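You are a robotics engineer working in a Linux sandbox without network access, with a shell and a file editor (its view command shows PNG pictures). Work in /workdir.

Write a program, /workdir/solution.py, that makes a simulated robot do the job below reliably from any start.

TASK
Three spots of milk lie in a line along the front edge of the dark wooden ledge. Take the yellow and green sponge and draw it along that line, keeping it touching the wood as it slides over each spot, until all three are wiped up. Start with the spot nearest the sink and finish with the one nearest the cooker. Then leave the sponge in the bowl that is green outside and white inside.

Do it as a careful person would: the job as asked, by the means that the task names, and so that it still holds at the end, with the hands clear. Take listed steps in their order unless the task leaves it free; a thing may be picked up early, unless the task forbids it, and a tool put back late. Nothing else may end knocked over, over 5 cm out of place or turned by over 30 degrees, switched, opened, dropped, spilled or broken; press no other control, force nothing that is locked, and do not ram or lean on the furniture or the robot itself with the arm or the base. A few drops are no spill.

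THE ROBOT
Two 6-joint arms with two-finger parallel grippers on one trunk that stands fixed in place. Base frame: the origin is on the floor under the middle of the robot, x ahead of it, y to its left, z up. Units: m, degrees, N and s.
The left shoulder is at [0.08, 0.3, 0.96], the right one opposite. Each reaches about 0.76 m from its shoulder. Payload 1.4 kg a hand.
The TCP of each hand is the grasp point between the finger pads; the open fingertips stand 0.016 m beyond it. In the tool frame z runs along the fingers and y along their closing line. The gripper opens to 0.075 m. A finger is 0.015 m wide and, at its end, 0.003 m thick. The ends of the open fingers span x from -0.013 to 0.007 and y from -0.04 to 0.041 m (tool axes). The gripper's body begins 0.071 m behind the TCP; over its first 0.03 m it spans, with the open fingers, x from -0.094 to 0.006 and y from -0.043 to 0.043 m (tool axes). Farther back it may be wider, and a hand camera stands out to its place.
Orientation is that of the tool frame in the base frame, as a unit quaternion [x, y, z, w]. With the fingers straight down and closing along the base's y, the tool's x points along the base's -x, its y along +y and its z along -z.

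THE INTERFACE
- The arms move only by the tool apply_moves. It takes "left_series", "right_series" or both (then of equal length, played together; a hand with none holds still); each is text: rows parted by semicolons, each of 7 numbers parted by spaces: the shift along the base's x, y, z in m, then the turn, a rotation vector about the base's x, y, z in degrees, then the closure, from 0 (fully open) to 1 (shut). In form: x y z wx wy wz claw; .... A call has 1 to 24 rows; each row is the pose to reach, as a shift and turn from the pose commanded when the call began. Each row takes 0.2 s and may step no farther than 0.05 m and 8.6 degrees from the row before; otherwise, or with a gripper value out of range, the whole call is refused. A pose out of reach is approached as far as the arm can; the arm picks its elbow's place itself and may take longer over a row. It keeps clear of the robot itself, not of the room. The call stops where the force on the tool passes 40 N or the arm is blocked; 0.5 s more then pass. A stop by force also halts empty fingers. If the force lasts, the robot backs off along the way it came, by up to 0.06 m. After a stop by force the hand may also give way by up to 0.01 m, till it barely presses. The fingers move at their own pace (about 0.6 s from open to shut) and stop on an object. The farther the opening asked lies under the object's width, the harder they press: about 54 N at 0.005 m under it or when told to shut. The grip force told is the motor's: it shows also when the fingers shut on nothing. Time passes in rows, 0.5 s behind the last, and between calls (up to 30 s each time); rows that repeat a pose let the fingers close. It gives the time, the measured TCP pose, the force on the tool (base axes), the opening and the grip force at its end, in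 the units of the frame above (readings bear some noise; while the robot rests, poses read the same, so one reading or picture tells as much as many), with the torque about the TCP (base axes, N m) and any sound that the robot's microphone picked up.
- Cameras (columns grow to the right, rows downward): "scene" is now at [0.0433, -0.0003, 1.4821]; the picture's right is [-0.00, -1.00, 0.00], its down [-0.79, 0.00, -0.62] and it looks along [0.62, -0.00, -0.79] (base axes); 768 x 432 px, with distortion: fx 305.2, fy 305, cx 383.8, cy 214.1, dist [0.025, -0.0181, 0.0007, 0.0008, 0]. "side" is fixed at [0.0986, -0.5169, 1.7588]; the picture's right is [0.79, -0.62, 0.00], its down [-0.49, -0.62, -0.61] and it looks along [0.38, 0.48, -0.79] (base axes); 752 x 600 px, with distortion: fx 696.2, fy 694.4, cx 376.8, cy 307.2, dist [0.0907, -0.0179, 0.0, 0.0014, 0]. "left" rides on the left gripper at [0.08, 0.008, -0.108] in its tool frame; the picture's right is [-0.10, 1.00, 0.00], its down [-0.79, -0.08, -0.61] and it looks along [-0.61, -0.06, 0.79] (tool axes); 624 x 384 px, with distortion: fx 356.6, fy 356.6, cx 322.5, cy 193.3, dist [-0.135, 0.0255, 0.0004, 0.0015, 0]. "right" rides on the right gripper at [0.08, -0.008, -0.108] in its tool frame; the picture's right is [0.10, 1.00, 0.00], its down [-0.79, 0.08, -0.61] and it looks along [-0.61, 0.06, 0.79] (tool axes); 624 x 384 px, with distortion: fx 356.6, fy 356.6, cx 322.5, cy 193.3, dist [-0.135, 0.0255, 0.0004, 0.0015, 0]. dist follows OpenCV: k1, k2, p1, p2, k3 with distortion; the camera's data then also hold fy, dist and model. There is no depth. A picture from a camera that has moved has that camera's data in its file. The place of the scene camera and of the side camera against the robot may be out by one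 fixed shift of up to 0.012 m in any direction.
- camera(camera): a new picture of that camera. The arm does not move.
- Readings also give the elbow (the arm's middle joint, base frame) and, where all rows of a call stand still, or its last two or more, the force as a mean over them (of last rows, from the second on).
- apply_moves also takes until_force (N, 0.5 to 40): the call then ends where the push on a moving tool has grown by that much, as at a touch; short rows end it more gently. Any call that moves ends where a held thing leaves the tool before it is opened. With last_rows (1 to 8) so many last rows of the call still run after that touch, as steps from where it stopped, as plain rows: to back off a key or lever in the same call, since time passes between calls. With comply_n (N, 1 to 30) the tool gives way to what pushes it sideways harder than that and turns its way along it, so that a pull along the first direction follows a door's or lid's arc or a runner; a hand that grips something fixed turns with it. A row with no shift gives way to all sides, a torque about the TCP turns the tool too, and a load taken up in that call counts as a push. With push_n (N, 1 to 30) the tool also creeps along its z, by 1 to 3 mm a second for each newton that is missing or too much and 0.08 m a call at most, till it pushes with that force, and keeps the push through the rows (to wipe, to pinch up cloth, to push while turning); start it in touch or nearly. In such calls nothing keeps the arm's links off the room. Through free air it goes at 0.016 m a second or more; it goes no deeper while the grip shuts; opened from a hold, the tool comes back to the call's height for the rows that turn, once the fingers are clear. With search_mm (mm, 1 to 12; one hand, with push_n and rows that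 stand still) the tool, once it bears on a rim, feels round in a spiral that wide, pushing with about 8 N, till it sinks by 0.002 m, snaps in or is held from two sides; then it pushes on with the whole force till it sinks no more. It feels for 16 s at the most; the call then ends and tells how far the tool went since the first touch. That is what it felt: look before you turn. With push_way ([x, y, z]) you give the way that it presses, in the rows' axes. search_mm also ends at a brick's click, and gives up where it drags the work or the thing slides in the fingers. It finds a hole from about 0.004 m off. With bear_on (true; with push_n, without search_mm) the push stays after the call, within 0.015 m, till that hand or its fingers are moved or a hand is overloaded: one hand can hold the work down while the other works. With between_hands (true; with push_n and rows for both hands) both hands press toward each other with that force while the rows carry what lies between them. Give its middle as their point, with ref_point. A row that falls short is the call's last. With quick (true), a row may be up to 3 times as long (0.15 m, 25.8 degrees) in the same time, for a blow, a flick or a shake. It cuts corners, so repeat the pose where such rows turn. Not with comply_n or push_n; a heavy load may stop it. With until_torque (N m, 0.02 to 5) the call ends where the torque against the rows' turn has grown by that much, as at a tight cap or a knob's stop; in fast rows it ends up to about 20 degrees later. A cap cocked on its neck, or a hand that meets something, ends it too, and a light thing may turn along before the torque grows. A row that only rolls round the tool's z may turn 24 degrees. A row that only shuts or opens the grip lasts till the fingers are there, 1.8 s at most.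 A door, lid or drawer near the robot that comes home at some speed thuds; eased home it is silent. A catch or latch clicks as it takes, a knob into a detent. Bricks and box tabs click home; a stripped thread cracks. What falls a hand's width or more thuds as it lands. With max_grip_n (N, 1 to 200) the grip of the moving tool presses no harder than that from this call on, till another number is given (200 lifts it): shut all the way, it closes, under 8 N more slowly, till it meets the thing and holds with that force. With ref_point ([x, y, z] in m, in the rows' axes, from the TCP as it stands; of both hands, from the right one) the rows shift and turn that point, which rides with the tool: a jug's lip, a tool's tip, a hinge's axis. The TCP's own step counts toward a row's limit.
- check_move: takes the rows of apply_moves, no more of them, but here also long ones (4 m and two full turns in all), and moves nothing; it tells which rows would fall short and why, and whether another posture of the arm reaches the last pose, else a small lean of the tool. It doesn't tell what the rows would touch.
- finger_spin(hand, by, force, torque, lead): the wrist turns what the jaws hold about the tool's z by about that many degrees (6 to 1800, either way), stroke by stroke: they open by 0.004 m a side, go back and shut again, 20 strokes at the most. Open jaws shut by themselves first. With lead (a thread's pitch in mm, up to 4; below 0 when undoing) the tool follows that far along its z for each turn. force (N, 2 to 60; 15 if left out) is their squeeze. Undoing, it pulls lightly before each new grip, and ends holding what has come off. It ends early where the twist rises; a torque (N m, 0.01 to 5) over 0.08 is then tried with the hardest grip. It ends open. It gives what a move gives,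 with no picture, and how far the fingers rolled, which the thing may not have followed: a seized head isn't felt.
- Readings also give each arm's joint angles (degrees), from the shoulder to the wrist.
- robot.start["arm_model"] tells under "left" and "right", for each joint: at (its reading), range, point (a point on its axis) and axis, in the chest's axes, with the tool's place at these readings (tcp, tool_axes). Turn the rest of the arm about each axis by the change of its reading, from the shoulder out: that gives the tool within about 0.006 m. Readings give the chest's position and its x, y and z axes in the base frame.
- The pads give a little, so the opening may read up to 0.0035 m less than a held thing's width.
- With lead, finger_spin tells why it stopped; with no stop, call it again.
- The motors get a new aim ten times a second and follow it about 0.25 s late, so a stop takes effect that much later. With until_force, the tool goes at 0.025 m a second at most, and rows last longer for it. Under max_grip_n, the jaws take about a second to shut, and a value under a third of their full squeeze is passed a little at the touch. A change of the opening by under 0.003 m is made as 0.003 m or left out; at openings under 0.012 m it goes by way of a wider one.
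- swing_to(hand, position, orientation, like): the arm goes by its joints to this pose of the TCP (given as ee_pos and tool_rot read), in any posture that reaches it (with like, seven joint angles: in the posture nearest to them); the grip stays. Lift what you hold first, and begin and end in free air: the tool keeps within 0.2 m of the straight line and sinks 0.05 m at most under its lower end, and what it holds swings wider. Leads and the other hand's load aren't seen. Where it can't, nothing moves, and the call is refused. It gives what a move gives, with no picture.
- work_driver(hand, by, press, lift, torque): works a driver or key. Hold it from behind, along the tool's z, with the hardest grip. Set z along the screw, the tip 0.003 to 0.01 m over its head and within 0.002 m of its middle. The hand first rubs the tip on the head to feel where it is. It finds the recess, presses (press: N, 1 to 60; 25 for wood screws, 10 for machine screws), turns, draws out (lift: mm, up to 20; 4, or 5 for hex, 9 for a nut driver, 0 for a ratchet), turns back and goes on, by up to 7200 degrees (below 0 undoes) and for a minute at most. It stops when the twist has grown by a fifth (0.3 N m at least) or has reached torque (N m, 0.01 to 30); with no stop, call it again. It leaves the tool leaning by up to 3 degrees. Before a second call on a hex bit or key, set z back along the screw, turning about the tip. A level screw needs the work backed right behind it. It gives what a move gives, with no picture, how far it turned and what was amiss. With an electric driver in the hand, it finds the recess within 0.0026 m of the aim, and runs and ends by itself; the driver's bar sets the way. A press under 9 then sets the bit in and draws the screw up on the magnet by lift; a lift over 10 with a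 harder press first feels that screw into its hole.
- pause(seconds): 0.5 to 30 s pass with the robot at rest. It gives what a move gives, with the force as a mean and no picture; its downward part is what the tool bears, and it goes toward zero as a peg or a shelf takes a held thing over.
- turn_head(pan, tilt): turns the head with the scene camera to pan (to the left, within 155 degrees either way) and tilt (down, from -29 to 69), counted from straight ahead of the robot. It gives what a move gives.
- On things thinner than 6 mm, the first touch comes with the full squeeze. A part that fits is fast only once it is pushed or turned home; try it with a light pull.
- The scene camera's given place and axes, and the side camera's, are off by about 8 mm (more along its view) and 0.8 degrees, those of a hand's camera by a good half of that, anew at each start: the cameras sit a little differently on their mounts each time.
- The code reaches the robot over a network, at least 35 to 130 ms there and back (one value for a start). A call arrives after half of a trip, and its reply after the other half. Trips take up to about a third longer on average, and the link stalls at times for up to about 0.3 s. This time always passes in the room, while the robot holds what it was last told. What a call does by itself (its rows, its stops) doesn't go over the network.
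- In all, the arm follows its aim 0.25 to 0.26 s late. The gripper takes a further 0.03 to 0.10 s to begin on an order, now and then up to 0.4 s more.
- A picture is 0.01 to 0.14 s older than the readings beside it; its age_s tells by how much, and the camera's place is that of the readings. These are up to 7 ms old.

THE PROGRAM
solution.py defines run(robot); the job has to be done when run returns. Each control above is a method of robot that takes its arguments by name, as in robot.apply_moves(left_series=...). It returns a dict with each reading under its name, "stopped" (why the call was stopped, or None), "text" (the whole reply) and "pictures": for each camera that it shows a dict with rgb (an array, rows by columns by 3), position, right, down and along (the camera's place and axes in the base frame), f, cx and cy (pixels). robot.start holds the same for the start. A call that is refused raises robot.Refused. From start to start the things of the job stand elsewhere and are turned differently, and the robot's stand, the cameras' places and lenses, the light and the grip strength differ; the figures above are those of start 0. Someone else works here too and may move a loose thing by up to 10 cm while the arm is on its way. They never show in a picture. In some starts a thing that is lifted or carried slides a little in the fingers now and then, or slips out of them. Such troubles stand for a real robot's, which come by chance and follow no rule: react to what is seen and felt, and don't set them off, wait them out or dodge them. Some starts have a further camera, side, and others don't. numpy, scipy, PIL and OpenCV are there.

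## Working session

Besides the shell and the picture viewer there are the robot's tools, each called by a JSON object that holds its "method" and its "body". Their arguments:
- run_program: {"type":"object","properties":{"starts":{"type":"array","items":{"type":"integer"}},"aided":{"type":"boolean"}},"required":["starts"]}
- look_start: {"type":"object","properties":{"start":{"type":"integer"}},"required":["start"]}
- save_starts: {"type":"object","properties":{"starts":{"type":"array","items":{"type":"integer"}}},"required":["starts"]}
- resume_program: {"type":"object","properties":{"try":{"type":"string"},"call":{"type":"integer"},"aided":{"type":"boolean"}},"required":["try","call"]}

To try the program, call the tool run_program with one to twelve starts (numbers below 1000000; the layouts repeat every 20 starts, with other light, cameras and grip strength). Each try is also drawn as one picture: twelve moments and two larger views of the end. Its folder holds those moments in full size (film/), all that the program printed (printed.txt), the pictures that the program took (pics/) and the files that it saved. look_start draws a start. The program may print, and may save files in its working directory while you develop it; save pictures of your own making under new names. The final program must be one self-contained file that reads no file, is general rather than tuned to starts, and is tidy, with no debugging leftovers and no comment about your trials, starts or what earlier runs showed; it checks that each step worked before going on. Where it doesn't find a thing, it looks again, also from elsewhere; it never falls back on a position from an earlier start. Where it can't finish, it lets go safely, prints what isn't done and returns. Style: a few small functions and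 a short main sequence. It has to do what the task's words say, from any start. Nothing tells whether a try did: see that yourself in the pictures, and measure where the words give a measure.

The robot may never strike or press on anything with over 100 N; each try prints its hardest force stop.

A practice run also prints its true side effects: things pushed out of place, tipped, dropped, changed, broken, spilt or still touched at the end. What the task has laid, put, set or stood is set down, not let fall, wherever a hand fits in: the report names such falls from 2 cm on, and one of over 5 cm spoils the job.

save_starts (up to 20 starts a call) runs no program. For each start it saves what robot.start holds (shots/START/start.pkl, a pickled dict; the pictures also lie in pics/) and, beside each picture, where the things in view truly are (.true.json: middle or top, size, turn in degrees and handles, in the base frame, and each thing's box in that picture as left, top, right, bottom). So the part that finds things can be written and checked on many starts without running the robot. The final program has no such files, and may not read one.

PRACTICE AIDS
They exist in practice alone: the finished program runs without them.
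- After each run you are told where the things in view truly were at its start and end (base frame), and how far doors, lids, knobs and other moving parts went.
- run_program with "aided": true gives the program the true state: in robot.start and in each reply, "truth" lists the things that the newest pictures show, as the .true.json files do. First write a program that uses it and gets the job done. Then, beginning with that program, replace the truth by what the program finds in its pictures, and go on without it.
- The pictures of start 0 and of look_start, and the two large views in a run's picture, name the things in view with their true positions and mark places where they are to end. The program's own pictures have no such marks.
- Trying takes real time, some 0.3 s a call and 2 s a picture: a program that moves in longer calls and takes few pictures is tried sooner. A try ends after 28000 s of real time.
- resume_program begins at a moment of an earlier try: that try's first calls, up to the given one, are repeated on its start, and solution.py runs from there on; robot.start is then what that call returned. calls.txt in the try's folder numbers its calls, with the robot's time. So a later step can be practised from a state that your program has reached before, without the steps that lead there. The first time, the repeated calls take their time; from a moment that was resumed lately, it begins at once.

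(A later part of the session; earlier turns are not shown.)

View /workdir/dev/m0.png

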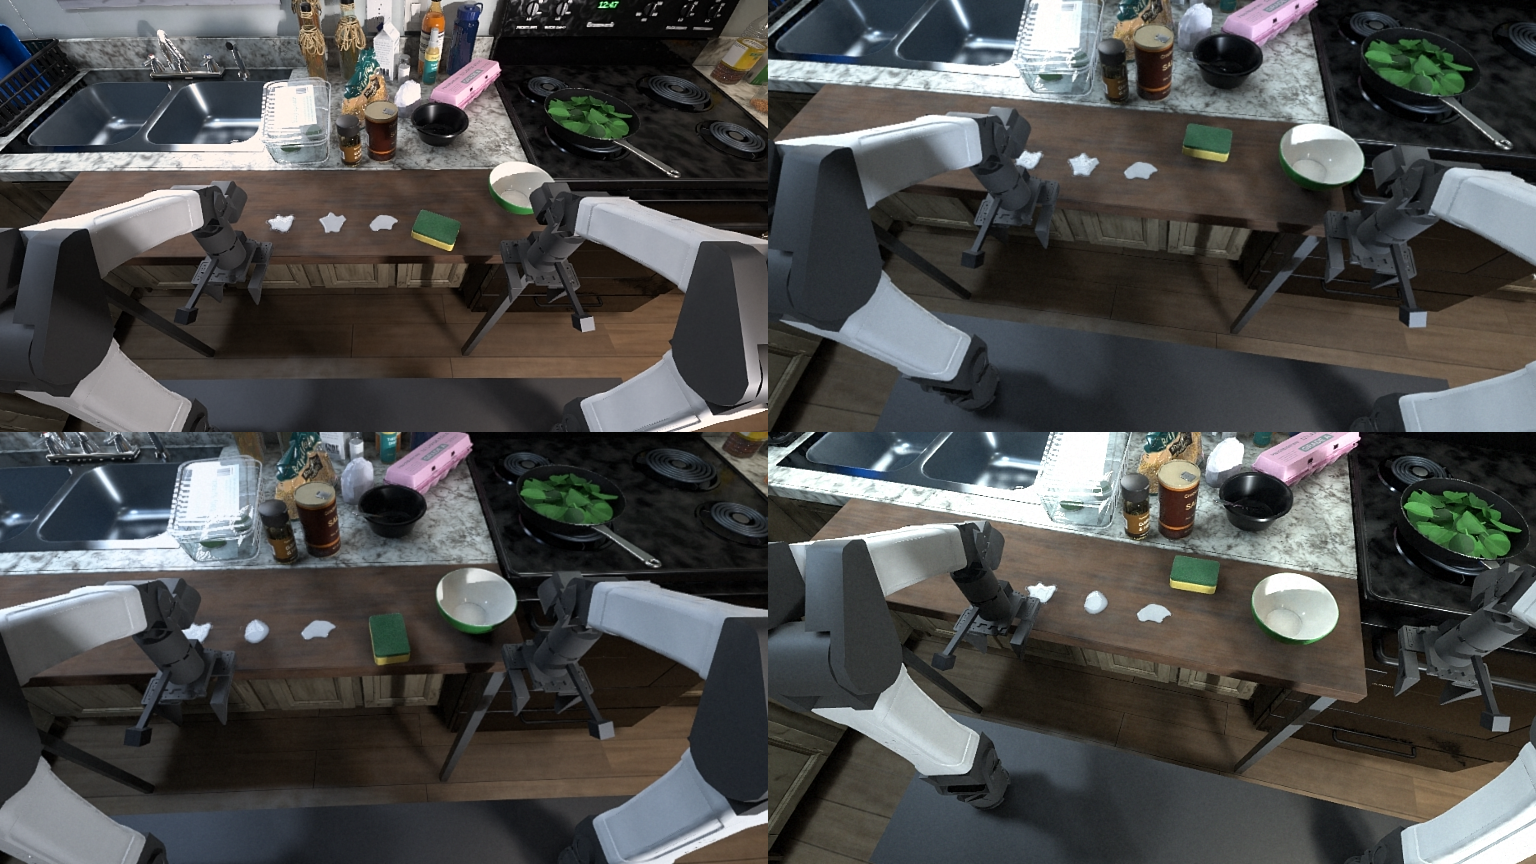

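View /workdir/dev/m4.png

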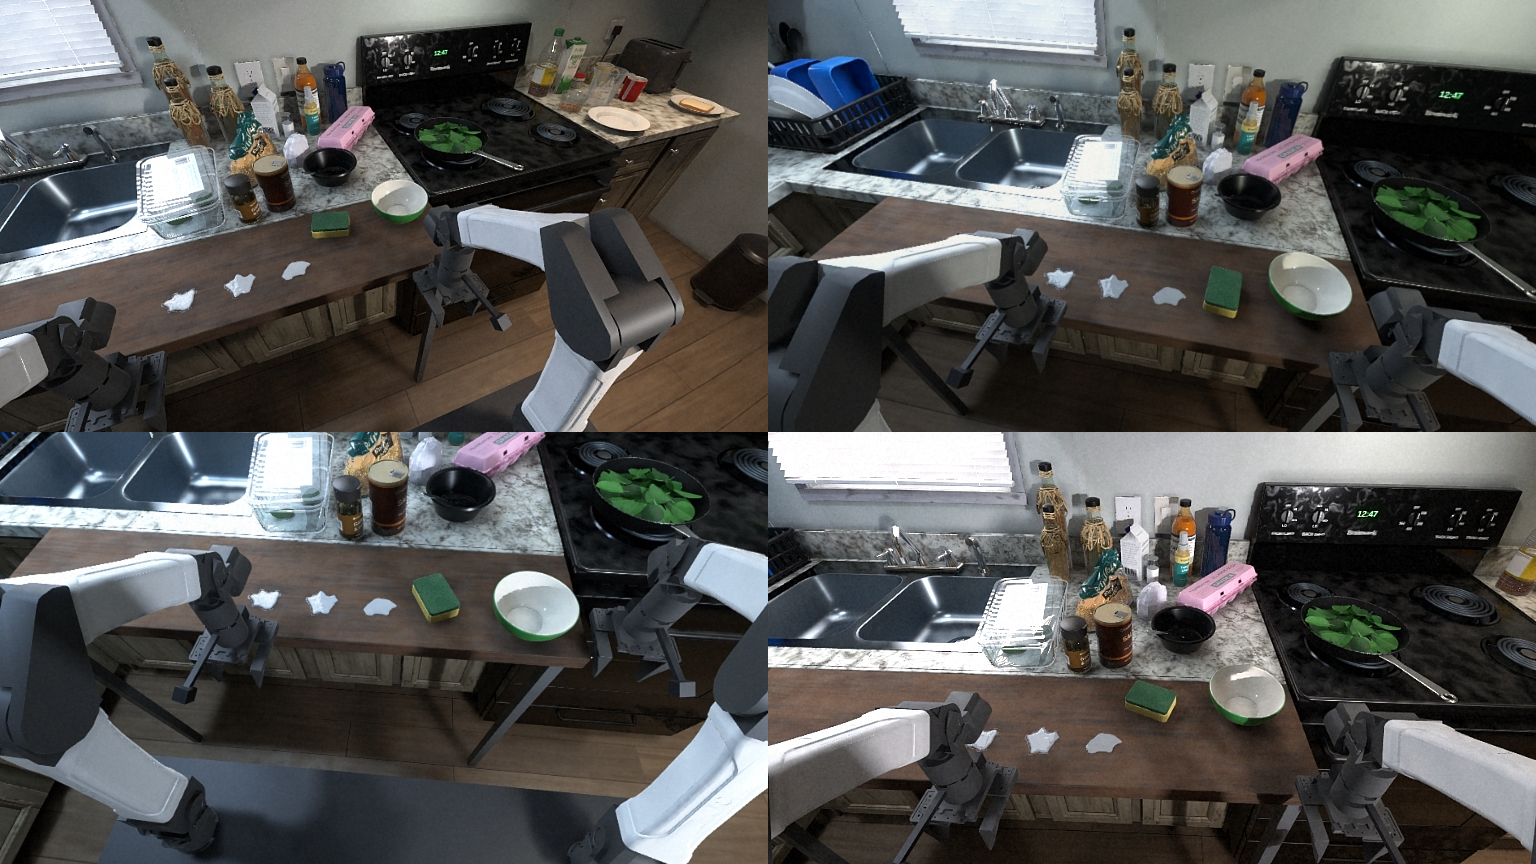

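View /workdir/dev/m8.png

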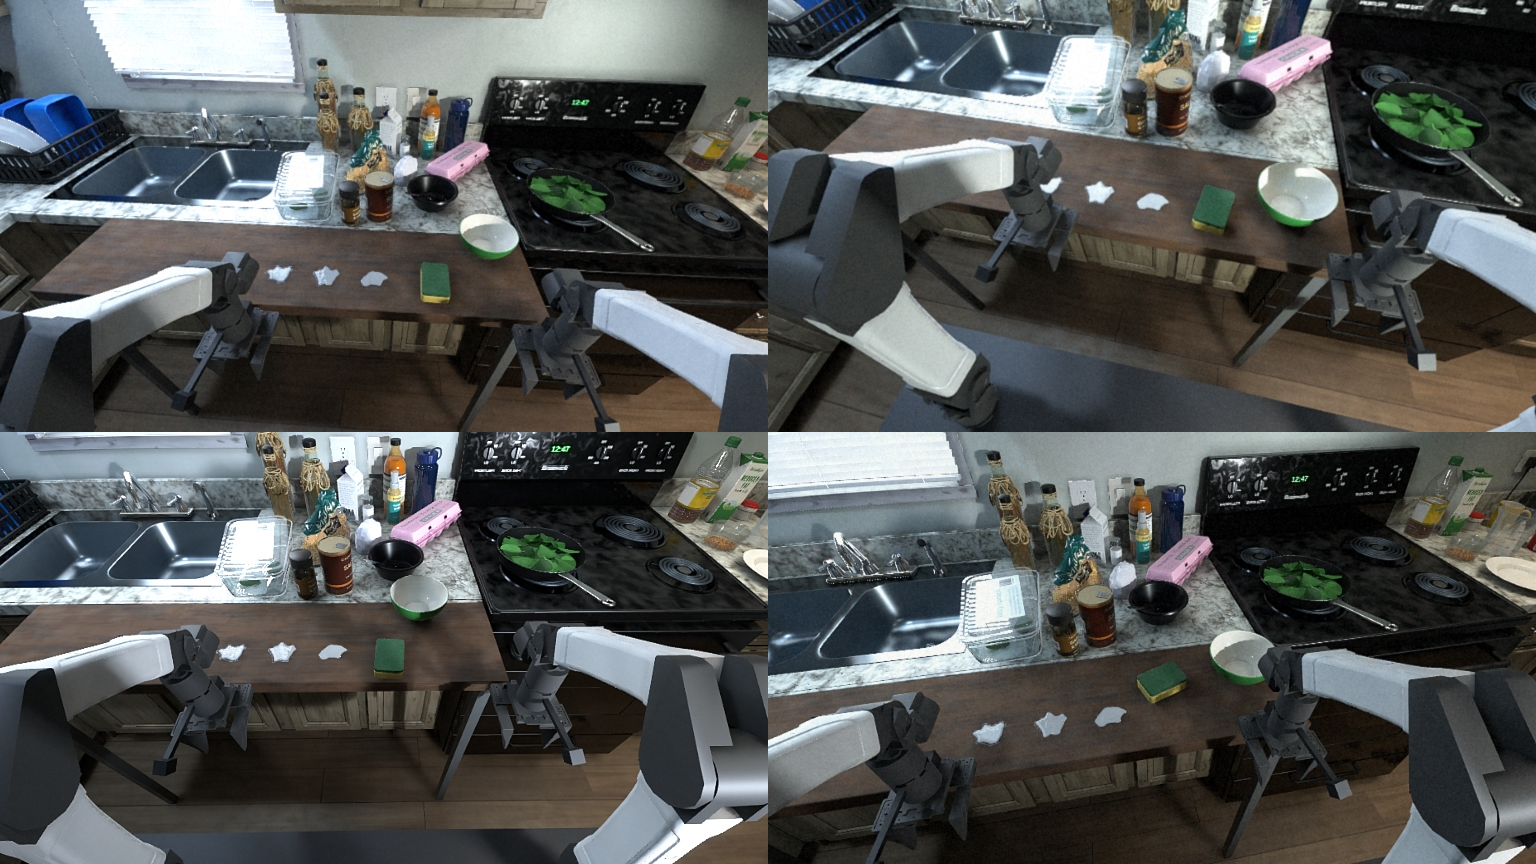

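View /workdir/dev/m12.png

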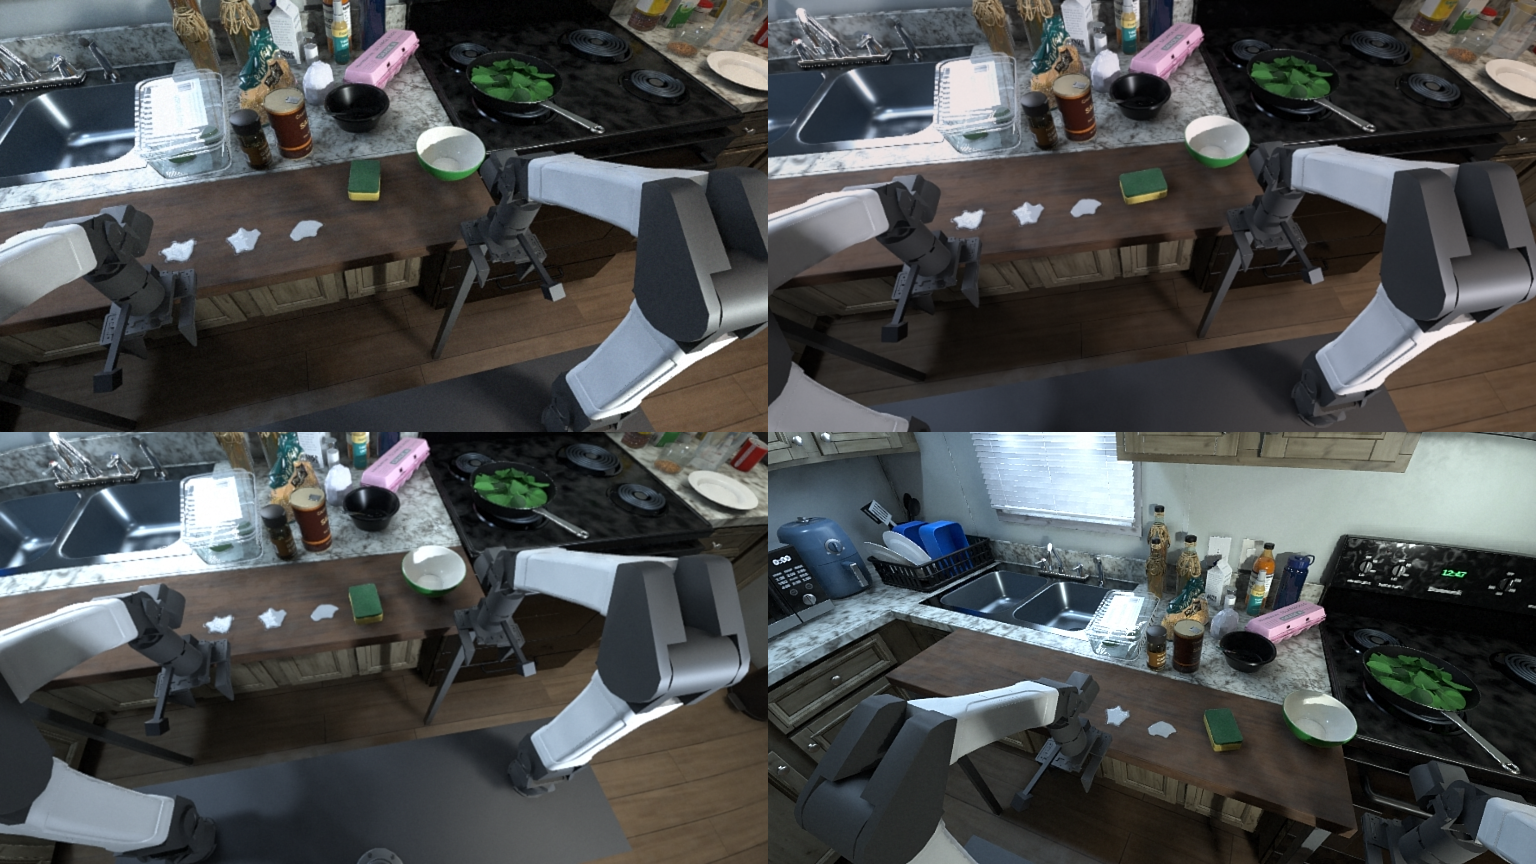

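View /workdir/dev/m16.png

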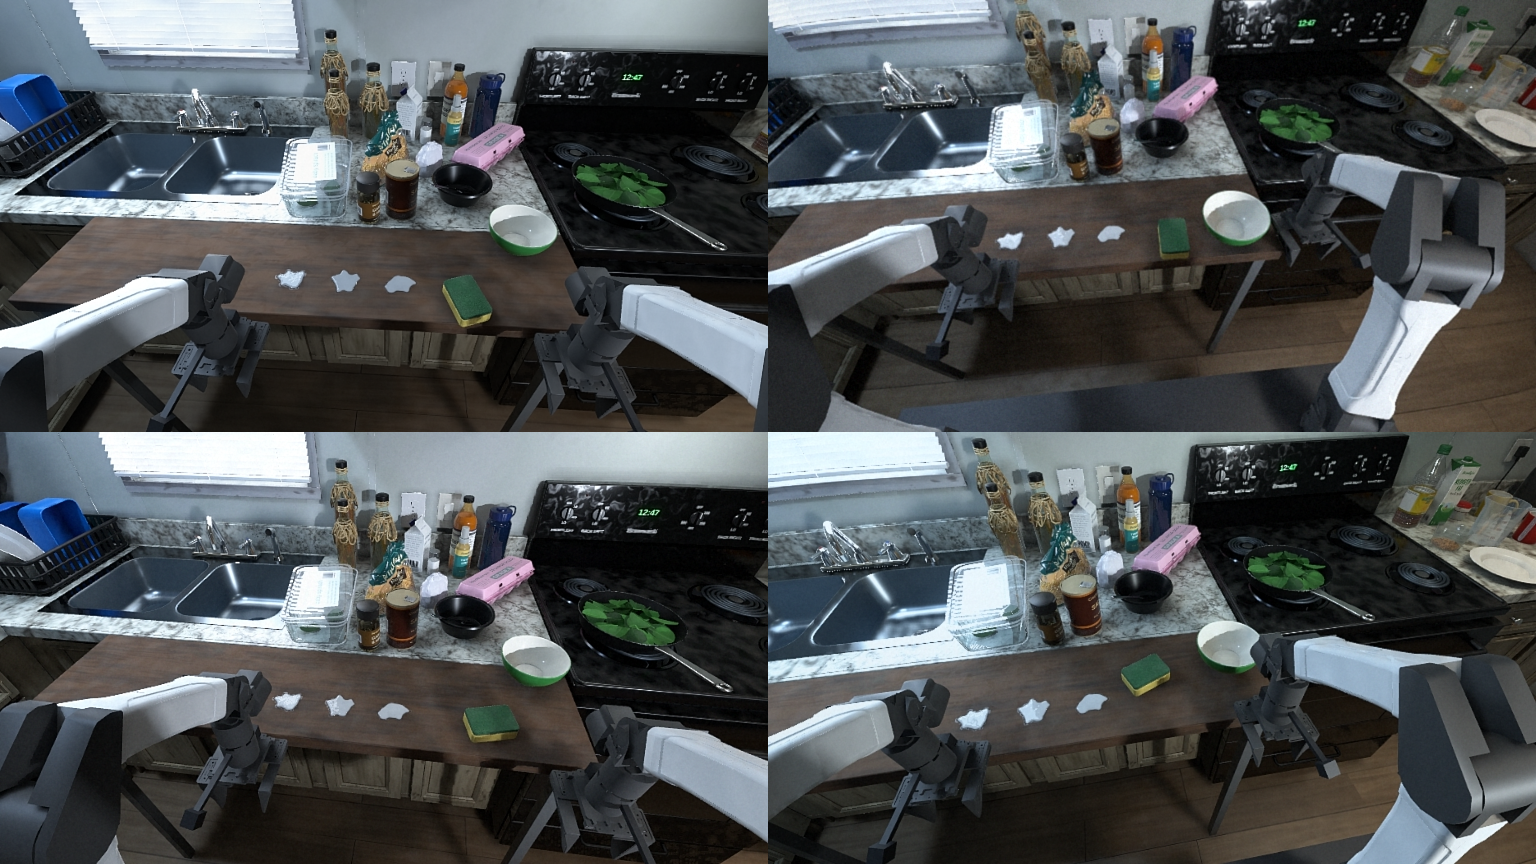

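```bash
cd /workdir; cat > dev/common.py <<'E'
import pickle,json,numpy as np,cv2
from scipy.spatial.transform import Rotation as Rot
def load(s): return pickle.load(open(f'/workdir/shots/{s}/start.pkl','rb'))
def truth(s,cam='scene'):
    t={}
    for c in ('left','right','side','scene'):
        try:
            for th in json.load(open(f'/workdir/shots/{s}/pics/000_{c}.true.json'))['things']: t[th['name']]=th
        except FileNotFoundError: pass
    return t
def K(p): return np.array([[p['f'],0,p['cx']],[0,p.get('fy',p['f']),p['cy']],[0,0,1.]])
def axes(p): return np.array([p['right'],p['down'],p['along']],float)
def proj(p,P):
    P=np.asarray(P,float).reshape(-1,3)
    c=(P-p['position'])@axes(p).T
    uv,_=cv2.projectPoints(c,np.zeros(3),np.zeros(3),K(p),np.asarray(p['dist'],float))
    return uv.reshape(-1,2)
def back(p,uv,z):
    n=cv2.undistortPoints(np.asarray(uv,float).reshape(-1,1,2),K(p),np.asarray(p['dist'],float)).reshape(-1,2)
    d=np.c_[n,np.ones(len(n))]@axes(p)
    return p['position']+d*((z-p['position'][2])/d[:,2])[:,None]
def ortho(p,z,x0=.3,x1=.8,y0=-.5,y1=.6,res=.002):
    xs=np.arange(x1,x0,-res);ys=np.arange(y1,y0,-res)
    X,Y=np.meshgrid(xs,ys,indexing='ij')
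    uv=proj(p,np.c_[X.ravel(),Y.ravel(),np.full(X.size,z)]).astype(np.float32).reshape(*X.shape,2)
    return cv2.remap(p['rgb'],uv[...,0],uv[...,1],cv2.INTER_LINEAR),X,Y
E
cd dev; python -c "
from common import *
ims=[]
for s in range(20):
    d=load(s);t=truth(s)
    o,X,Y=ortho(d['pictures']['scene'],.91,res=.003)
    o=o.copy()
    c=np.array(t['sponge']['corners'])[:,:2]
    e=[c[1]-c[0],c[2]-c[1]]; e.sort(key=lambda v:-np.linalg.norm(v))
    yaw=(np.degrees(np.arctan2(e[0][1],e[0][0]))+90)%180-90
    sp=np.array(t['sponge']['centre']);b=np.array(t['cereal bowl']['centre'])
    def pol(p,y): return '%.3f@%4.0f'%(np.hypot(p[0]-.06,p[1]-y),np.degrees(np.arctan2(p[1]-y,p[0]-.06)))
    print(s,sp[:2],'yaw %4.0f'%yaw,'L',pol(sp,.3),'R',pol(sp,-.3),'| bowl',b[:2],'L',pol(b,.3),'R',pol(b,-.3),t.get('seasoning jar',{}).get('centre'))
    for x in np.arange(.3,.81,.1): cv2.line(o,(0,int((.8-x)/.003)),(6,int((.8-x)/.003)),(255,255,0))
    for y in np.arange(-.5,.61,.1): cv2.line(o,(int((.6-y)/.003),160),(int((.6-y)/.003),167 if abs(y)>.01 else 140),(255,255,0))
    cv2.putText(o,str(s),(10,20),0,.6,(255,0,0),2)
    ims.append(o)
m=np.vstack([np.hstack(ims[k:k+4]) for k in range(0,20,4)])
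cv2.imwrite('ortho.png',m[...,::-1])
d=load(0);im=d['pictures']['side']['rgb']
a=cv2.resize(im[70:290,60:280],None,fx=3,fy=3,interpolation=cv2.INTER_CUBIC);b=cv2.resize(im[380:600,300:520],None,fx=3,fy=3,interpolation=cv2.INTER_CUBIC)
cv2.imwrite('hand.png',(255*(np.hstack([a,b])[...,::-1]/255.)**.6).astype(np.uint8))
"
```

```text
0 [ 0.447 -0.117] yaw   65 L 0.569@ -47 R 0.428@  25 | bowl [ 0.54  -0.319] L 0.783@ -52 R 0.480@  -2 [0.693, 0.088, 0.973]
1 [ 0.559 -0.03 ] yaw   84 L 0.598@ -33 R 0.567@  28 | bowl [ 0.51  -0.236] L 0.700@ -50 R 0.455@   8 [0.693, 0.188, 0.973]
2 [ 0.441 -0.038] yaw    6 L 0.509@ -42 R 0.462@  35 | bowl [ 0.497 -0.203] L 0.666@ -49 R 0.448@  13 [0.693, 0.188, 0.973]
3 [0.533 0.037] yaw  -89 L 0.541@ -29 R 0.581@  35 | bowl [ 0.456 -0.15 ] L 0.599@ -49 R 0.423@  21 None
4 [ 0.631 -0.108] yaw   74 L 0.702@ -36 R 0.602@  19 | bowl [ 0.619 -0.294] L 0.816@ -47 R 0.559@   1 None
5 [ 0.503 -0.057] yaw   -7 L 0.569@ -39 R 0.505@  29 | bowl [ 0.52  -0.212] L 0.688@ -48 R 0.468@  11 [0.693, 0.138, 0.973]
6 [ 0.5  -0.06] yaw   25 L 0.569@ -39 R 0.501@  29 | bowl [ 0.462 -0.235] L 0.669@ -53 R 0.407@   9 None
7 [0.579 0.012] yaw   69 L 0.594@ -29 R 0.606@  31 | bowl [ 0.572 -0.18 ] L 0.702@ -43 R 0.526@  13 [0.693, 0.188, 0.973]
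8 [ 0.517 -0.097] yaw   -3 L 0.605@ -41 R 0.500@  24 | bowl [ 0.65  -0.242] L 0.801@ -43 R 0.593@   6 None
9 [ 0.473 -0.028] yaw  -10 L 0.527@ -38 R 0.495@  33 | bowl [ 0.516 -0.178] L 0.661@ -46 R 0.472@  15 [0.693, 0.188, 0.973]
10 [ 0.495 -0.034] yaw   -4 L 0.548@ -38 R 0.510@  31 | bowl [ 0.668 -0.113] L 0.735@ -34 R 0.636@  17 None
11 [ 0.539 -0.12 ] yaw  -69 L 0.637@ -41 R 0.512@  21 | bowl [ 0.548 -0.305] L 0.777@ -51 R 0.488@  -1 [0.693, 0.088, 0.973]
12 [ 0.576 -0.088] yaw  -14 L 0.646@ -37 R 0.558@  22 | bowl [ 0.582 -0.279] L 0.780@ -48 R 0.522@   2 [0.693, 0.138, 0.973]
13 [ 0.51  -0.079] yaw  -83 L 0.588@ -40 R 0.501@  26 | bowl [ 0.592 -0.261] L 0.773@ -47 R 0.533@   4 [0.693, 0.138, 0.973]
14 [ 0.476 -0.049] yaw    4 L 0.543@ -40 R 0.486@  31 | bowl [ 0.52 -0.22] L 0.694@ -49 R 0.467@  10 [0.693, 0.138, 0.973]
15 [0.517 0.015] yaw   26 L 0.539@ -32 R 0.555@  35 | bowl [ 0.59  -0.181] L 0.716@ -42 R 0.543@  13 [0.693, 0.238, 0.973]
16 [ 0.486 -0.133] yaw   19 L 0.607@ -45 R 0.458@  21 | bowl [ 0.665 -0.276] L 0.835@ -44 R 0.605@   2 None
17 [ 0.439 -0.096] yaw   -1 L 0.548@ -46 R 0.430@  28 | bowl [ 0.456 -0.24 ] L 0.670@ -54 R 0.401@   9 [0.693, 0.138, 0.973]
18 [ 0.51  -0.151] yaw  -76 L 0.637@ -45 R 0.474@  18 | bowl [ 0.678 -0.261] L 0.835@ -42 R 0.619@   4 None
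19 [ 0.525 -0.074] yaw  -66 L 0.597@ -39 R 0.517@  26 | bowl [ 0.543 -0.27 ] L 0.747@ -50 R 0.484@   4 [0.693, 0.138, 0.973]
```

View /workdir/dev/ortho.png

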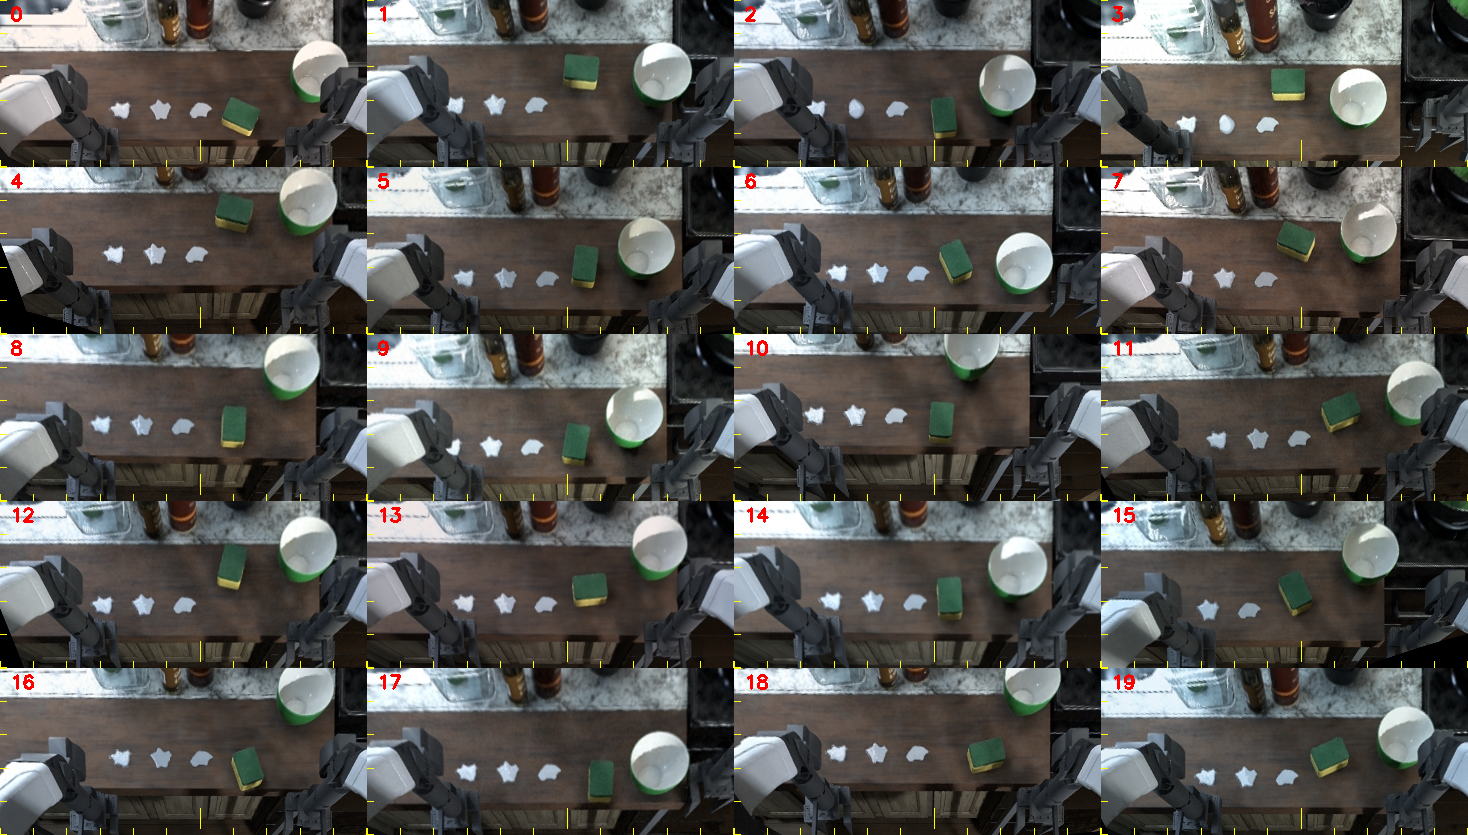

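View /workdir/dev/hand.png

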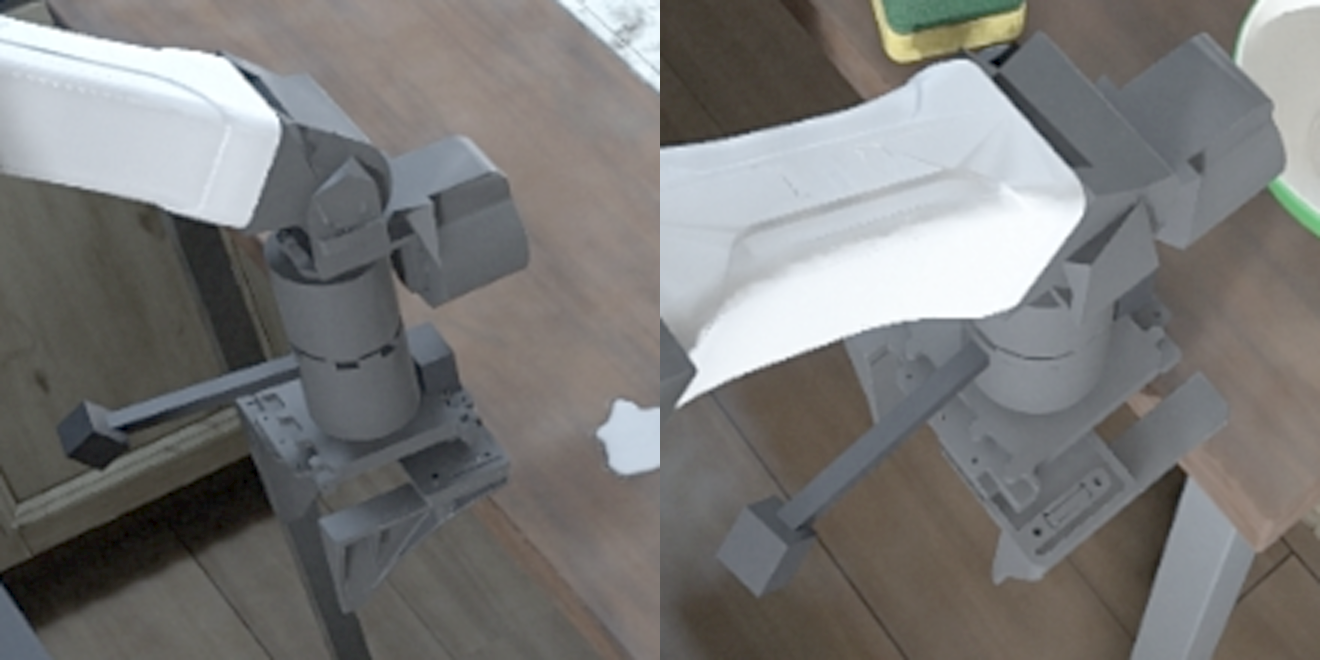

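```bash
cd /workdir/dev; cat > kin.py <<'E'
from common import *
class Arm:
    def __init__(s,start,side):
        m=start['arm_model'][side]
        s.at=np.radians(m['at']);s.rng=np.radians(m['range']);s.pt=np.array(m['point'])+start['chest position']
        s.ax=np.array(m['axis'],float);s.use=[i for i in range(7) if np.linalg.norm(s.ax[i])>.5]
        for i in s.use: s.ax[i]/=np.linalg.norm(s.ax[i])
        s.tcp=np.array(m['tcp'])+start['chest position'];s.R0=Rot.from_matrix(np.array(m['tool_axes']).T).as_matrix()
    def fk(s,q):
        R=np.eye(3);t=np.zeros(3);P=[];A=[]
        for i in s.use:
            P.append(R@s.pt[i]+t);A.append(R@s.ax[i])
            r=cv2.Rodrigues(s.ax[i]*(q[i]-s.at[i]))[0]
            t=t+R@(s.pt[i]-r@s.pt[i]);R=R@r
        return R@s.tcp+t,R@s.R0,np.array(P),np.array(A)
    def ik(s,p,R,q=None,n=40):
        q=s.at.copy() if q is None else q.copy()
        lo=s.rng[:,0].copy();lo[3]=np.radians(16)
        for _ in range(n):
            t,r,P,A=s.fk(q)
            e=np.r_[p-t,.2*cv2.Rodrigues(R@r.T)[0].ravel()]
            if np.linalg.norm(e)<3e-4: return q
            J=np.r_[np.cross(A,t-P).T,.2*A.T]
            d=J.T@np.linalg.solve(J@J.T+1e-5*np.eye(6),e)
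            q[s.use]+=d*min(1,.5/np.abs(d).max())
            q=np.clip(q,lo,s.rng[:,1])
        return None
DOWN=np.diag([-1.,1,-1])
def tool(yaw,lean,roll=0):
    return Rot.from_euler('ZXY',[yaw,roll,-lean],degrees=True).as_matrix()@DOWN
E
python -c "
from kin import *
d=load(0);A={s:Arm(d,s) for s in ('left','right')}
for s in A: print(np.round(A[s].fk(A[s].at)[0],4))
print(tool(0,30))
# max reach vs lean & relative yaw
a=A['right']
for z in (.93,1.0):
 for rel in (0,20,40,60,80,100):
  row=[]
  for lean,roll in ((-20,0),(0,0),(15,0),(25,0),(35,0),(45,0),(0,-10),(15,-10),(25,-10),(35,-10),(35,-20)):
    best=0;q=None
    for r in np.arange(.40,.76,.01):
        q=a.ik(np.array([.06+r,-.3,z]),tool(rel,lean,roll),q)
        if q is None or q[3]<np.radians(30): break
        best=r
    row.append('%.2f'%best)
  print(z,rel,row)
"

```

```text
[0.3072 0.301  0.8849]
[ 0.3057 -0.3024  0.8845]
[[-0.8660254  0.         0.5      ]
 [ 0.         1.         0.       ]
 [-0.5        0.        -0.8660254]]
0.93 0 ['0.00', '0.43', '0.50', '0.54', '0.59', '0.64', '0.43', '0.50', '0.54', '0.59', '0.59']
0.93 20 ['0.00', '0.43', '0.50', '0.54', '0.58', '0.63', '0.45', '0.51', '0.56', '0.60', '0.61']
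0.93 40 ['0.00', '0.44', '0.49', '0.53', '0.56', '0.60', '0.47', '0.52', '0.56', '0.59', '0.62']
0.93 60 ['0.00', '0.45', '0.49', '0.51', '0.53', '0.55', '0.49', '0.53', '0.55', '0.57', '0.61']
0.93 80 ['0.43', '0.46', '0.48', '0.49', '0.49', '0.49', '0.51', '0.53', '0.53', '0.54', '0.58']
0.93 100 ['0.50', '0.48', '0.46', '0.44', '0.40', '0.00', '0.53', '0.52', '0.51', '0.48', '0.54']
1.0 0 ['0.00', '0.00', '0.46', '0.51', '0.56', '0.60', '0.00', '0.46', '0.51', '0.56', '0.56']
1.0 20 ['0.00', '0.00', '0.46', '0.50', '0.55', '0.60', '0.00', '0.47', '0.52', '0.56', '0.58']
1.0 40 ['0.00', '0.00', '0.45', '0.49', '0.53', '0.57', '0.41', '0.48', '0.52', '0.56', '0.59']
1.0 60 ['0.00', '0.00', '0.43', '0.47', '0.49', '0.52', '0.44', '0.49', '0.51', '0.54', '0.58']
1.0 80 ['0.00', '0.00', '0.40', '0.41', '0.42', '0.41', '0.47', '0.49', '0.49', '0.50', '0.55']
1.0 100 ['0.43', '0.40', '0.00', '0.00', '0.00', '0.00', '0.49', '0.46', '0.44', '0.00', '0.49']
```

```bash
cd /workdir; cat > dev/lib0.py <<'E'
import numpy as np, cv2, pickle, math
from scipy.spatial.transform import Rotation as Rot
DOWN=np.diag([-1.,1,-1])
def tool(yaw,lean,roll=0):
    return Rot.from_euler('ZXY',[yaw,roll,-lean],degrees=True).as_matrix()@DOWN
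def angles(R):
    y,r,l=Rot.from_matrix(R@DOWN).as_euler('ZXY',degrees=True); return np.round([y,-l,r],1)
LOG=[]
class Hand:
    def __init__(s,robot,side):
        s.robot=robot;s.side=side;s.r=robot.start;s.claw=0;s.cp=s.p.copy();s.cR=s.R.copy()
    @property
    def p(s): return np.array(s.r[s.side+'_ee_pos'])
    @property
    def R(s): return Rot.from_quat(s.r[s.side+'_tool_rot']).as_matrix()
    def show(s,tag):
        r=s.r;d=s.side
        print(f"{tag:10s} t={r['clock']:.1f} {d} p={s.p} err={np.round((s.p-s.cp)*1000,1)} ang={angles(s.R)} cang={angles(s.cR)} F={r[d+'_contact_force']} w={r[d+'_gripper_width']} gf={r[d+'_gripper_force']} q={r[d+'_joint angles']} stop={r['stopped']} pics={list(r.get('pictures',{}))}")
    def go(s,p=None,R=None,claw=None,step=.03,hold=0,tag='go',**kw):
        p=s.cp if p is None else np.array(p,float);R=s.cR if R is None else R
        if claw is not None: s.claw=claw
        while True:
            d=p-s.cp;w=Rot.from_matrix(R@s.cR.T).as_rotvec(degrees=True)
            n=max(1,math.ceil(np.linalg.norm(d)/step),math.ceil(np.linalg.norm(w)/7));m=min(n,24-hold)
            rows=[np.r_[d*k/n,w*k/n,s.claw] for k in list(range(1,m+1))+[m]*hold]
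            s.r=s.robot.apply_moves(**{s.side+'_series':';'.join(' '.join('%.5f'%v for v in r) for r in rows)},**kw)
            s.cp=s.cp+d*m/n;s.cR=Rot.from_rotvec(w*m/n,degrees=True).as_matrix()@s.cR
            s.show(tag)
            if s.r['stopped']: print(s.r['text'])
            if m==n or s.r['stopped']: return s.r
    def snap(s,tag,*cams):
        for c in cams:
            r=s.robot.camera(camera=c);LOG.append((tag,c,r))
        return r
def dump(): pickle.dump(LOG,open('log.pkl','wb'))
def sponge_truth(r):
    t=[t for t in (r['truth']['things'] if isinstance(r['truth'],dict) else r['truth']) if t['name']=='sponge']
    if not t: return None
    t=t[0];c=np.array(t['corners'])[:,:2]
    e=[c[1]-c[0],c[2]-c[1]]; e.sort(key=lambda v:-np.linalg.norm(v))
    return np.array(t['centre']),(np.degrees(np.arctan2(e[0][1],e[0][0]))+90)%180-90,t
E
cat > dev/e1.py <<'E'
def run(robot):
    L=Hand(robot,'left');R=Hand(robot,'right')
    print(robot.start['truth'])
    c,yaw,_=sponge_truth(robot.start)
    try:
        L.go(L.cp+[-.01,0,.08],tool(0,10));print(L.r['text'],L.r.keys())
        L.go([.25,.48,1.02],tool(30,20))
        R.go(R.cp+[-.01,0,.08],tool(0,10))
        R.go([.27,-.40,1.02],tool(-10,20))
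        r=robot.turn_head(pan=5,tilt=52);print(r['text'],list(r.get('pictures',{})))
        R.snap('park','scene','side')
        T=tool(yaw,20)
        R.go(c+[0,0,.10]-.03*T[:,2],T);R.snap('high','right','scene','side')
        R.go(c-.06*T[:,2],T);R.snap('mid','right','side')
        R.go(R.cp+(c-.04*T[:,2]-R.p));R.snap('low','right','side')
        R.go(R.cp+(c+[0,0,.006]-R.p),step=.01);r=R.snap('at','right','side');print(sponge_truth(r))
        for cl in (.15,.25,.35,.45):
            R.go(claw=cl,hold=3,tag='close')
            r=R.snap('c%.2f'%cl,'right');print(sponge_truth(r))
        R.go(R.cp+[0,0,.06]);r=R.snap('lift','right','side','scene');print(sponge_truth(r))
        for k in range(8):
            R.go(R.cp+[0,0,-.045 if k==0 else -.004],hold=2,tag='down');r=R.snap('d%d'%k,'right');print(sponge_truth(r))
        R.snap('pressed','side')
        R.go(R.cp+[0,0,.01]);R.go(claw=0,hold=3);R.go(R.cp-.08*T[:,2]);R.snap('end','right','side')
    finally: dump()
E
cat dev/lib0.py dev/e1.py > solution.py
```

```text
(no output)
```

{"method": "run_program", "body": {"starts": [2], "aided": true}}

```text
start 2: the program ran to its end; ended at 39 s after 54 calls; force stops 0; side effects: sponge was laid on the spill, not wiped over it; picture: runs/002_start2/film.png
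truly, at the start (base frame, m): sponge middle [0.441, -0.038, 0.926]; cereal bowl middle [0.497, -0.203, 0.944], turned 104.0 degrees; seasoning jar middle [0.693, 0.188, 0.973], turned -20.0 degrees; seasoning jar flip lid middle [0.693, 0.188, 1.04], turned to -0.0 degrees (shut 0.0, open 150.0); spinach leaf middle [0.746, 0.372, 0.918], turned -69.0 degrees
truly, at the end (base frame, m): sponge middle [0.441, -0.035, 0.926]; cereal bowl middle [0.497, -0.203, 0.944], turned 104.0 degrees; salt canister spout middle [0.722, 0.086, 1.047], turned to -0.0 degrees (shut 0.0, open 60.0); salt canister middle [0.73, 0.105, 0.979], turned -24.0 degrees; seasoning jar middle [0.693, 0.188, 0.973], turned -20.0 degrees; seasoning jar flip lid middle [0.693, 0.188, 1.04], turned to -0.0 degrees (shut 0.0, open 150.0); table fork middle [0.782, -0.032, 0.956], turned -50.0 degrees; black plastic bowl middle [0.807, -0.062, 0.939], turned -90.0 degrees
truly, parts that move: seasoning jar flip lid turns from 0 (shut) to 150 (open) degrees: -0 at the start, -0 to -0 on the way, -0 at the end; salt canister spout turns from 0 (shut) to 60 (open) degrees: -0 at the start, -0 to -0 on the way, -0 at the end
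, 0.914]], 'top_z': 0.943})
down       t=31.7 right p=[ 0.4427 -0.0327  0.9362] err=[ -8.5 -13.7   5.3] ang=[ 5.7 20.4  0.6] cang=[ 6.4 20.   0. ] F=[5.8, 3.7, 4.6] w=0.0418 gf=7.5 q=[35.8, 36.2, 0.0, 66.6, 59.1, 99.6, 28.7] stop=None pics=[]
(array([ 0.442, -0.035,  0.926]), np.float64(7.373766361330212), {'name': 'sponge', 'centre': [0.442, -0.035, 0.926], 'corners': [[0.488, -0.06, 0.914], [0.48, 0.001, 0.914], [0.395, -0.01, 0.914], [0.402, -0.071, 0.914]], 'top_z': 0.942})
down       t=32.9 right p=[ 0.4427 -0.033   0.9357] err=[ -8.5 -14.    8.8] ang=[ 5.7 21.   0.9] cang=[ 6.4 20.   0. ] F=[4.0, 2.6, 3.6] w=0.0418 gf=7.5 q=[35.8, 35.3, 0.0, 68.1, 57.7, 99.6, 28.7] stop=None pics=[]
(array([ 0.441, -0.035,  0.926]), np.float64(7.288952323610118), {'name': 'sponge', 'centre': [0.441, -0.035, 0.926], 'corners': [[0.488, -0.06, 0.914], [0.48, 0.001, 0.914], [0.394, -0.01, 0.914], [0.402, -0.071, 0.914]], 'top_z': 0.942})
down       t=34.1 right p=[ 0.4429 -0.033   0.9347] err=[ -8.3 -14.   11.8] ang=[ 5.6 21.2  1.1] cang=[ 6.4 20.   0. ] F=[3.6, 2.3, 4.5] w=0.0418 gf=8.2 q=[35.7, 35.2, 0.0, 68.6, 57.1, 99.6, 28.7] stop=None pics=[]
(array([ 0.442, -0.035,  0.926]), np.float64(7.288952323610118), {'name': 'sponge', 'centre': [0.442, -0.035, 0.926], 'corners': [[0.488, -0.06, 0.914], [0.48, 0.001, 0.913], [0.394, -0.01, 0.914], [0.402, -0.071, 0.913]], 'top_z': 0.942})
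down       t=35.3 right p=[ 0.4432 -0.0332  0.934 ] err=[ -8.  -14.2  15.1] ang=[ 5.6 21.7  1.4] cang=[ 6.4 20.   0. ] F=[0.8, 1.9, 5.5] w=0.0418 gf=8.8 q=[35.7, 34.7, 0.0, 69.7, 56.1, 99.6, 28.7] stop=None pics=[]
(array([ 0.442, -0.035,  0.926]), np.float64(7.288952323610118), {'name': 'sponge', 'centre': [0.442, -0.035, 0.926], 'corners': [[0.488, -0.06, 0.914], [0.48, 0.001, 0.913], [0.394, -0.01, 0.914], [0.402, -0.071, 0.913]], 'top_z': 0.942})
go         t=36.1 right p=[ 0.4421 -0.0338  0.9367] err=[ -9.1 -14.8   7.8] ang=[ 5.7 21.4  1.1] cang=[ 6.4 20.   0. ] F=[-4.7, -2.8, -1.0] w=0.0414 gf=7.7 q=[35.7, 34.7, 0.0, 69.0, 57.1, 99.6, 28.7] stop=None pics=[]
go         t=37.7 right p=[ 0.4421 -0.0339  0.9371] err=[ -9.1 -14.9   8.2] ang=[ 5.7 21.4  1.1] cang=[ 6.4 20.   0. ] F=[-3.9, -2.0, -0.6] w=0.0745 gf=0.1 q=[35.7, 34.7, 0.0, 68.9, 57.2, 99.6, 28.7] stop=None pics=[]
go         t=38.8 right p=[ 0.415  -0.0377  1.0014] err=[ -9.  -15.6  -2.6] ang=[ 5.9 20.   0.5] cang=[ 6.4 20.   0. ] F=[0.9, 0.0, -1.5] w=0.0745 gf=0.0 q=[37.4, 32.1, 0.0, 58.0, 72.5, 99.9, 30.0] stop=None pics=[]
```

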